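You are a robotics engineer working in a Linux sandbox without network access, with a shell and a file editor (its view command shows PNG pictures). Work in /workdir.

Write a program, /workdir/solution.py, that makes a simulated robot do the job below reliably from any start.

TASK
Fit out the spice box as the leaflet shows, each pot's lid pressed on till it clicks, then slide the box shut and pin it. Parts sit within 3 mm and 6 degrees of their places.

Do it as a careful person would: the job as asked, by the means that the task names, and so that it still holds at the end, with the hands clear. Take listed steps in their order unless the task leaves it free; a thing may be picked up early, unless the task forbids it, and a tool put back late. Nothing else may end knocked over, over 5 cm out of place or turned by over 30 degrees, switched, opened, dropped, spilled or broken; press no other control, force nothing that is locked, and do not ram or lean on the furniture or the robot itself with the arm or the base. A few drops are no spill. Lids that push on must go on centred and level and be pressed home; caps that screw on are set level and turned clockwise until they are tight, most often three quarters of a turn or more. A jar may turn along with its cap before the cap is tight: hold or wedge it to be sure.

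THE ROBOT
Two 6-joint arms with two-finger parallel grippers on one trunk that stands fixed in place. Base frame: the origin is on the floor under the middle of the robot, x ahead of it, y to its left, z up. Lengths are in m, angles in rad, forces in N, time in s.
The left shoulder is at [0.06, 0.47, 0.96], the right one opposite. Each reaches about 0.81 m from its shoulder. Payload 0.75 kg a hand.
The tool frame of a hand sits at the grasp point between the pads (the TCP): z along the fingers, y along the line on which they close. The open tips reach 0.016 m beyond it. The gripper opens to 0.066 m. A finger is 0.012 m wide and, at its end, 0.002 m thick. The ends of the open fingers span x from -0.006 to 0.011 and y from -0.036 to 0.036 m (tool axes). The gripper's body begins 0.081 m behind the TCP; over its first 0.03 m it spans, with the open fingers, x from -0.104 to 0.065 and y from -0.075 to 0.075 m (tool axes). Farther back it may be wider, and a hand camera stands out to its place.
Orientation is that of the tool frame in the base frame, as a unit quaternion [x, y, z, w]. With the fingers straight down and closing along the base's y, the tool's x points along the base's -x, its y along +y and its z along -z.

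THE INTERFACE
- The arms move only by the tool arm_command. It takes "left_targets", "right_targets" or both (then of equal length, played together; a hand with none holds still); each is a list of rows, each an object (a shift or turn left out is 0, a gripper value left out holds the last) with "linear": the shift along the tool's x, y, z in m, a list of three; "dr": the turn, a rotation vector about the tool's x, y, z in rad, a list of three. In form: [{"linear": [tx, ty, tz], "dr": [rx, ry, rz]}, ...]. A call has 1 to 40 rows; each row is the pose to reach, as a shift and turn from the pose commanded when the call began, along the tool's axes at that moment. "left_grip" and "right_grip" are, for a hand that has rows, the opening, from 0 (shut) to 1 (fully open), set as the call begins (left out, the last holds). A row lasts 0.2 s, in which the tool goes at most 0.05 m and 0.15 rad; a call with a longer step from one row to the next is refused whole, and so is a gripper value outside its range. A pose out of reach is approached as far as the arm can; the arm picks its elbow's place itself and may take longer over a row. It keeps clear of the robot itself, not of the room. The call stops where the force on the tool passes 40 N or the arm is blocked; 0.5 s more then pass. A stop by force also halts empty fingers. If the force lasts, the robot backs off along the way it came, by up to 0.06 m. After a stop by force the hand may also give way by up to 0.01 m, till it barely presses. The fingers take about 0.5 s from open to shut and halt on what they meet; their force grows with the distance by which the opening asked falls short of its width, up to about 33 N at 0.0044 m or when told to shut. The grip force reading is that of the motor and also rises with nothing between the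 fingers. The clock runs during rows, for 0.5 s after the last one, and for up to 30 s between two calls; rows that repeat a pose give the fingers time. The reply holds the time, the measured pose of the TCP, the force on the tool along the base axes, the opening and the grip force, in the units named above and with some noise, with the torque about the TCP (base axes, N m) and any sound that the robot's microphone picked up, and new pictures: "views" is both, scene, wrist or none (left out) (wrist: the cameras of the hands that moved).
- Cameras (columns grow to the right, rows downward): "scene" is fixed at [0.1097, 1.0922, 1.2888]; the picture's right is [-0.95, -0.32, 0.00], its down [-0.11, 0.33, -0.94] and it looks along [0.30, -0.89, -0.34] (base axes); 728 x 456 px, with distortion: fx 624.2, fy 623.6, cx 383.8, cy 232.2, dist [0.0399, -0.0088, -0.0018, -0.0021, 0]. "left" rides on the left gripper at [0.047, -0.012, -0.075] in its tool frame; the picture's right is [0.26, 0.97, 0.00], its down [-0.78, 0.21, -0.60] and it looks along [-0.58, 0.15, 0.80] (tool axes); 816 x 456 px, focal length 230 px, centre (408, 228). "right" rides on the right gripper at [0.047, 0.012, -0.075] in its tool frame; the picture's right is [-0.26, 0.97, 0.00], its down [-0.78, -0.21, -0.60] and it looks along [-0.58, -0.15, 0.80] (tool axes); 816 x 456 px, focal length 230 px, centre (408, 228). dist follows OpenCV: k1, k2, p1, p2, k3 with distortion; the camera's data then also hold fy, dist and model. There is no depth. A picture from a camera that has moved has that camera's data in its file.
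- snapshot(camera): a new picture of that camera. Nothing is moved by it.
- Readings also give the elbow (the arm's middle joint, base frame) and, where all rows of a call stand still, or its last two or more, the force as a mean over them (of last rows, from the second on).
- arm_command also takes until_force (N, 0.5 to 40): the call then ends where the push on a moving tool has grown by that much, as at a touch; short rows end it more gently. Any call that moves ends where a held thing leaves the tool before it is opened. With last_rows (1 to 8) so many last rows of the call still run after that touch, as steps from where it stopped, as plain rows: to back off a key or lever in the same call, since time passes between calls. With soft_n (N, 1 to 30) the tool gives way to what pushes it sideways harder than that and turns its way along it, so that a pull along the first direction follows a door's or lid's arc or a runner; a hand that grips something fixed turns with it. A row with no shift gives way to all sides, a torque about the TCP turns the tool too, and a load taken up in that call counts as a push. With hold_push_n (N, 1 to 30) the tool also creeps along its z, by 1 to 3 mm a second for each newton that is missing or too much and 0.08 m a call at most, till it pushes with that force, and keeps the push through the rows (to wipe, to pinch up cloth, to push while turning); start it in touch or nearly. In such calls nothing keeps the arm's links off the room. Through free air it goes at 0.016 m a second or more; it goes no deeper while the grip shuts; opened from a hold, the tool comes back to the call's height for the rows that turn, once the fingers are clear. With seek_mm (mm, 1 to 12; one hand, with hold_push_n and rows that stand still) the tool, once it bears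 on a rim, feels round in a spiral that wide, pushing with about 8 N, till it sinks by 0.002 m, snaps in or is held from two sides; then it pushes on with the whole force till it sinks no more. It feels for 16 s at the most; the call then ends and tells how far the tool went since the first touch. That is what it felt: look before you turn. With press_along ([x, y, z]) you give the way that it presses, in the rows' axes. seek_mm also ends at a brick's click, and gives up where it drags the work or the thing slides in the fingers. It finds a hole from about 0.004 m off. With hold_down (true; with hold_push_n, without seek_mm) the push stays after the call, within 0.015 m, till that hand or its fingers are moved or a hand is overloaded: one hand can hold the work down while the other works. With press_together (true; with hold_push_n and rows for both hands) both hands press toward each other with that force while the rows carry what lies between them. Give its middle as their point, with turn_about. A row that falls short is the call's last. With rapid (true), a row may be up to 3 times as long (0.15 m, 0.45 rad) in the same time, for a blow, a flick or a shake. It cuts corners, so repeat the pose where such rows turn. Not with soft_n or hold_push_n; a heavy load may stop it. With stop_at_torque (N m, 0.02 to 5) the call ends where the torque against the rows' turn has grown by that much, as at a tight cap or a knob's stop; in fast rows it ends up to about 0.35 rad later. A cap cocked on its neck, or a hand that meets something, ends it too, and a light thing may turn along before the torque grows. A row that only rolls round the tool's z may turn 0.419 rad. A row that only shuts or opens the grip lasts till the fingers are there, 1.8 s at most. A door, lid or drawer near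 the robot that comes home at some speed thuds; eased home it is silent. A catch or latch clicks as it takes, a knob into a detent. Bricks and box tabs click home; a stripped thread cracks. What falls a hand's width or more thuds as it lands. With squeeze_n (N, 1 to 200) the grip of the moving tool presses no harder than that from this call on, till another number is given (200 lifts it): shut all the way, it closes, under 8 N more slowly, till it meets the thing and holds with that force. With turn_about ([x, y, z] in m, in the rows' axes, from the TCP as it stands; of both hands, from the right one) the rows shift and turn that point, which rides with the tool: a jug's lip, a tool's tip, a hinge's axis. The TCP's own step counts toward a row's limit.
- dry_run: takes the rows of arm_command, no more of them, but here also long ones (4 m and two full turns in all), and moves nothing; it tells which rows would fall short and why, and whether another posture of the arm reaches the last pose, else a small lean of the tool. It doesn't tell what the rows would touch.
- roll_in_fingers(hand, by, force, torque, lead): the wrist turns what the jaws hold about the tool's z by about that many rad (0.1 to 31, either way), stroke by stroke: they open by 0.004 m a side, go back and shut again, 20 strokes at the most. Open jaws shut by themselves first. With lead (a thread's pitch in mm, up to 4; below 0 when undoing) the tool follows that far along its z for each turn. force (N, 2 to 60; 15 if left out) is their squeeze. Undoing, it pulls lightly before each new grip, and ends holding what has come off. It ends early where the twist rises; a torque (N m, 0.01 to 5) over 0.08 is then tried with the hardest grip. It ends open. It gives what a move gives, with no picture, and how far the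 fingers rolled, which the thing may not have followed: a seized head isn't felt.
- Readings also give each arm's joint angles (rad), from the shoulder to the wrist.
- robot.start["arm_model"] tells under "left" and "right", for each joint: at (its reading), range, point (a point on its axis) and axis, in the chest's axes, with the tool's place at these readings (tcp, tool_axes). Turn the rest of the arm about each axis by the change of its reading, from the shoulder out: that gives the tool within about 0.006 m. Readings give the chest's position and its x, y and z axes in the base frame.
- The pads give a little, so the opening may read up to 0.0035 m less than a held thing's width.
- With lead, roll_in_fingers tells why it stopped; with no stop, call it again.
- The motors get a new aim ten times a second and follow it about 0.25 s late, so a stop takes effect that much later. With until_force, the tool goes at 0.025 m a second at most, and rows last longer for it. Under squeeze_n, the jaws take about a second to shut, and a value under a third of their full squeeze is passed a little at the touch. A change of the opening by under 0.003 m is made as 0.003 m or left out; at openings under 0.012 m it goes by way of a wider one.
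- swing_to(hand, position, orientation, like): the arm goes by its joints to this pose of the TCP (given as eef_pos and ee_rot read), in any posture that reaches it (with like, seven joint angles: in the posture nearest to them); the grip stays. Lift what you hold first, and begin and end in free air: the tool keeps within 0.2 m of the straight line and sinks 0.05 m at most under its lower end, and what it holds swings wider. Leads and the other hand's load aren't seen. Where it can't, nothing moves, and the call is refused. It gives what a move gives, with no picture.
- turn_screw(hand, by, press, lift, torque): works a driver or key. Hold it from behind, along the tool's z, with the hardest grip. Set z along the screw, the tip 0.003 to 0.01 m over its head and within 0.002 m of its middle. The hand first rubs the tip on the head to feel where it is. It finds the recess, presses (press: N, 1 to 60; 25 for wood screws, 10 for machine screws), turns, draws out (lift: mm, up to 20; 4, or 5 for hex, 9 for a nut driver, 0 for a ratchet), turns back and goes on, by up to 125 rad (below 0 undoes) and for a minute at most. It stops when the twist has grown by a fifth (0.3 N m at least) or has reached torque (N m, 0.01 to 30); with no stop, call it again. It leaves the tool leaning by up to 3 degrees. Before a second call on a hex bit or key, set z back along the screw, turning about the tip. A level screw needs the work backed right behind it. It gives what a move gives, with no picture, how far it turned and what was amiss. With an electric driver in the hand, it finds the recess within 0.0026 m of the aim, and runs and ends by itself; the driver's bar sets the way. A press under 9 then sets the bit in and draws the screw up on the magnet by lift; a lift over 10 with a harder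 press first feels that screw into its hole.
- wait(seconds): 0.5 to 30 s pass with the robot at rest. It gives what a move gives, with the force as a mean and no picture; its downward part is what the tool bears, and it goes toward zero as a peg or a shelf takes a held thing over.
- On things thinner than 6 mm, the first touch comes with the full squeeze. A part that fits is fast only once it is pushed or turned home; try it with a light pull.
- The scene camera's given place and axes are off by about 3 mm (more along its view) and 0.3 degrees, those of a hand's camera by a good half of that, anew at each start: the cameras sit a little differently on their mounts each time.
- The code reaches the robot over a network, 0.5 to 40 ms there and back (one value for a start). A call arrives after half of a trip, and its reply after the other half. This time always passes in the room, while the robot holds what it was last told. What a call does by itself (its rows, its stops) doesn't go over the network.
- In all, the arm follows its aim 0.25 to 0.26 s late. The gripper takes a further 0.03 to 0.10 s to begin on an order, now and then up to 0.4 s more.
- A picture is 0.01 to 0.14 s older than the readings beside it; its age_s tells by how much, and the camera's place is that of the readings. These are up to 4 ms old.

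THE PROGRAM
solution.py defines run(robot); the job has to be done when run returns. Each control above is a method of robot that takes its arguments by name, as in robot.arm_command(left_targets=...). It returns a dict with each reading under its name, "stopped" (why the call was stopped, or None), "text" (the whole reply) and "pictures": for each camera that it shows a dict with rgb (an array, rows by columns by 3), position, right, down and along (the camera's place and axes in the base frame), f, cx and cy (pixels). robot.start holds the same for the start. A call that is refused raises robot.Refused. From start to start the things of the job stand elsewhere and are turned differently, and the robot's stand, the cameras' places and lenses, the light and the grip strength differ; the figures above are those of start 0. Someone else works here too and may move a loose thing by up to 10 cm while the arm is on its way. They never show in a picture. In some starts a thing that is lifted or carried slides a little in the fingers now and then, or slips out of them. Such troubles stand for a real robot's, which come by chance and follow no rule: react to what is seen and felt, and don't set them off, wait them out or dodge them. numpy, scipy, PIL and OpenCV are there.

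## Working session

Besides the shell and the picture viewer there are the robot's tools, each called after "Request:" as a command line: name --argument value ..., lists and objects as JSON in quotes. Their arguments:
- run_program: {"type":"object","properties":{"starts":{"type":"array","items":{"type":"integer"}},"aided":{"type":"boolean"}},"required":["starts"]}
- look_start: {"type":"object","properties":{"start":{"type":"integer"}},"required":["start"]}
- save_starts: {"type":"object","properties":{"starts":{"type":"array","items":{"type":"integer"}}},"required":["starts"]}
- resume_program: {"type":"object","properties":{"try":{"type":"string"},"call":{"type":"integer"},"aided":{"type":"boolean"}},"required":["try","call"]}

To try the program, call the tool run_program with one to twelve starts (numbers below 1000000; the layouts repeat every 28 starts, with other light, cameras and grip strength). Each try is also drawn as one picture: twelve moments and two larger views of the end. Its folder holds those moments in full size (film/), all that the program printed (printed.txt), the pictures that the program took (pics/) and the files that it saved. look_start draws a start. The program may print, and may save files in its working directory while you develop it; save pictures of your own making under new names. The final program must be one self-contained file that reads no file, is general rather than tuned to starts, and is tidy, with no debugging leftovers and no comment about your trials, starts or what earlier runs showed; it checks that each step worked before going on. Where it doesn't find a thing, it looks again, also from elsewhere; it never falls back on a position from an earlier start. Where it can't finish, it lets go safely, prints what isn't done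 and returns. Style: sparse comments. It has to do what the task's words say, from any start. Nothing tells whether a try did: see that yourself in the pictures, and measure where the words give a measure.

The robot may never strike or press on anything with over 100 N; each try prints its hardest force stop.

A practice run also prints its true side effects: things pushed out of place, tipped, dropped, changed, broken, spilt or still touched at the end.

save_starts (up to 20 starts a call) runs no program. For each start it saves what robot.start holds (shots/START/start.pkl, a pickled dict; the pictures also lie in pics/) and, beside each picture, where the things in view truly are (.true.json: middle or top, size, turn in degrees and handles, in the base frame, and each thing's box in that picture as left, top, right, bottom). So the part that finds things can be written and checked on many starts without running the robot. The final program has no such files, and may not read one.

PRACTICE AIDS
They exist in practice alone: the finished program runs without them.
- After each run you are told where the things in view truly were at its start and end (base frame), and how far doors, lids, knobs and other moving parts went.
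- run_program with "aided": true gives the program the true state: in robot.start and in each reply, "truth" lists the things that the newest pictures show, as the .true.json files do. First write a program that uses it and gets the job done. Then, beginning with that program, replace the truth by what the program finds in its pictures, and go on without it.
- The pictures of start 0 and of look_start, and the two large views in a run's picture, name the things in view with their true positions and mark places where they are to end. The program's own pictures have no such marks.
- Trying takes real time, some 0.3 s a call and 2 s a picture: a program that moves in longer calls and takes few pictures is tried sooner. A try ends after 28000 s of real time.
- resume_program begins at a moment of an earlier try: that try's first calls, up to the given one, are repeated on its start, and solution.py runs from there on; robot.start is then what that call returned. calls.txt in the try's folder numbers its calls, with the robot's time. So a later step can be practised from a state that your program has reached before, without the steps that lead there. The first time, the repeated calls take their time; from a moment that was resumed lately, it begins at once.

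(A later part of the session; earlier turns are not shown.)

View /workdir/v/a.png

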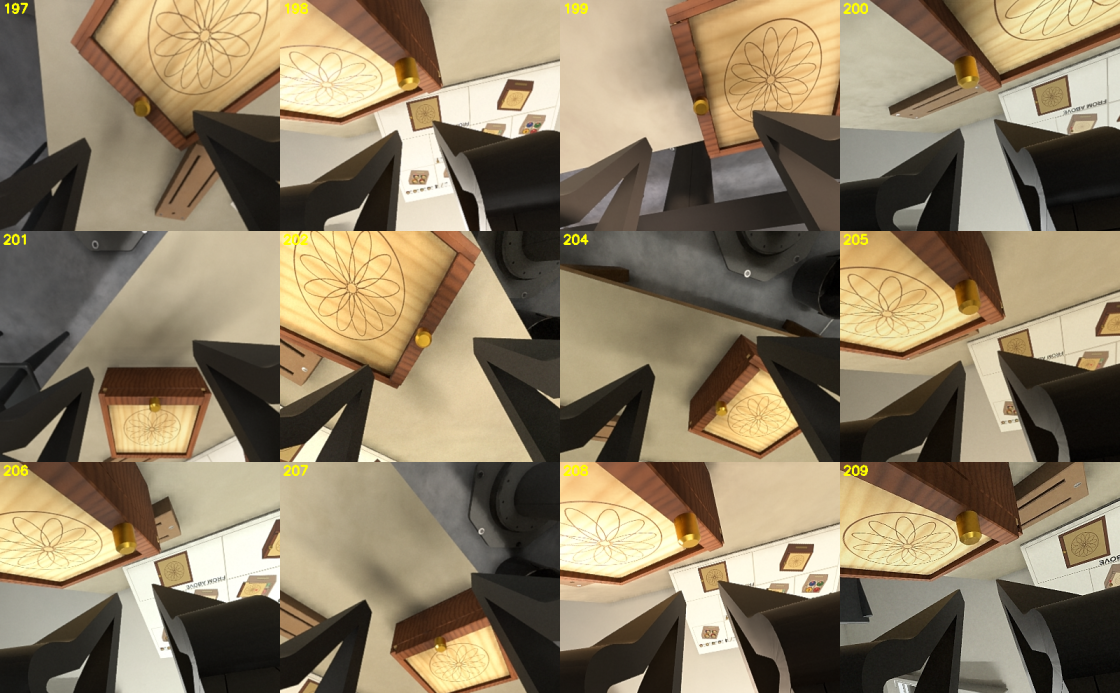

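View /workdir/v/b.png

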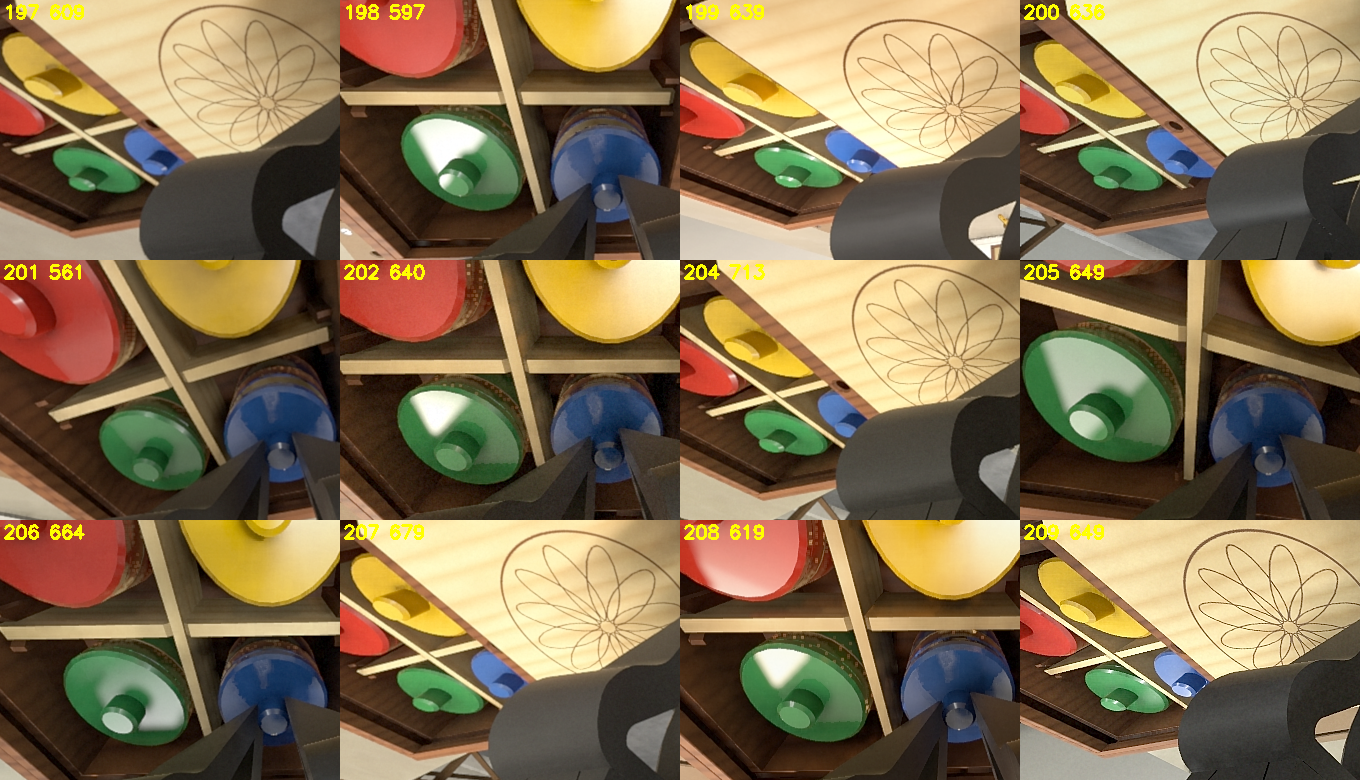

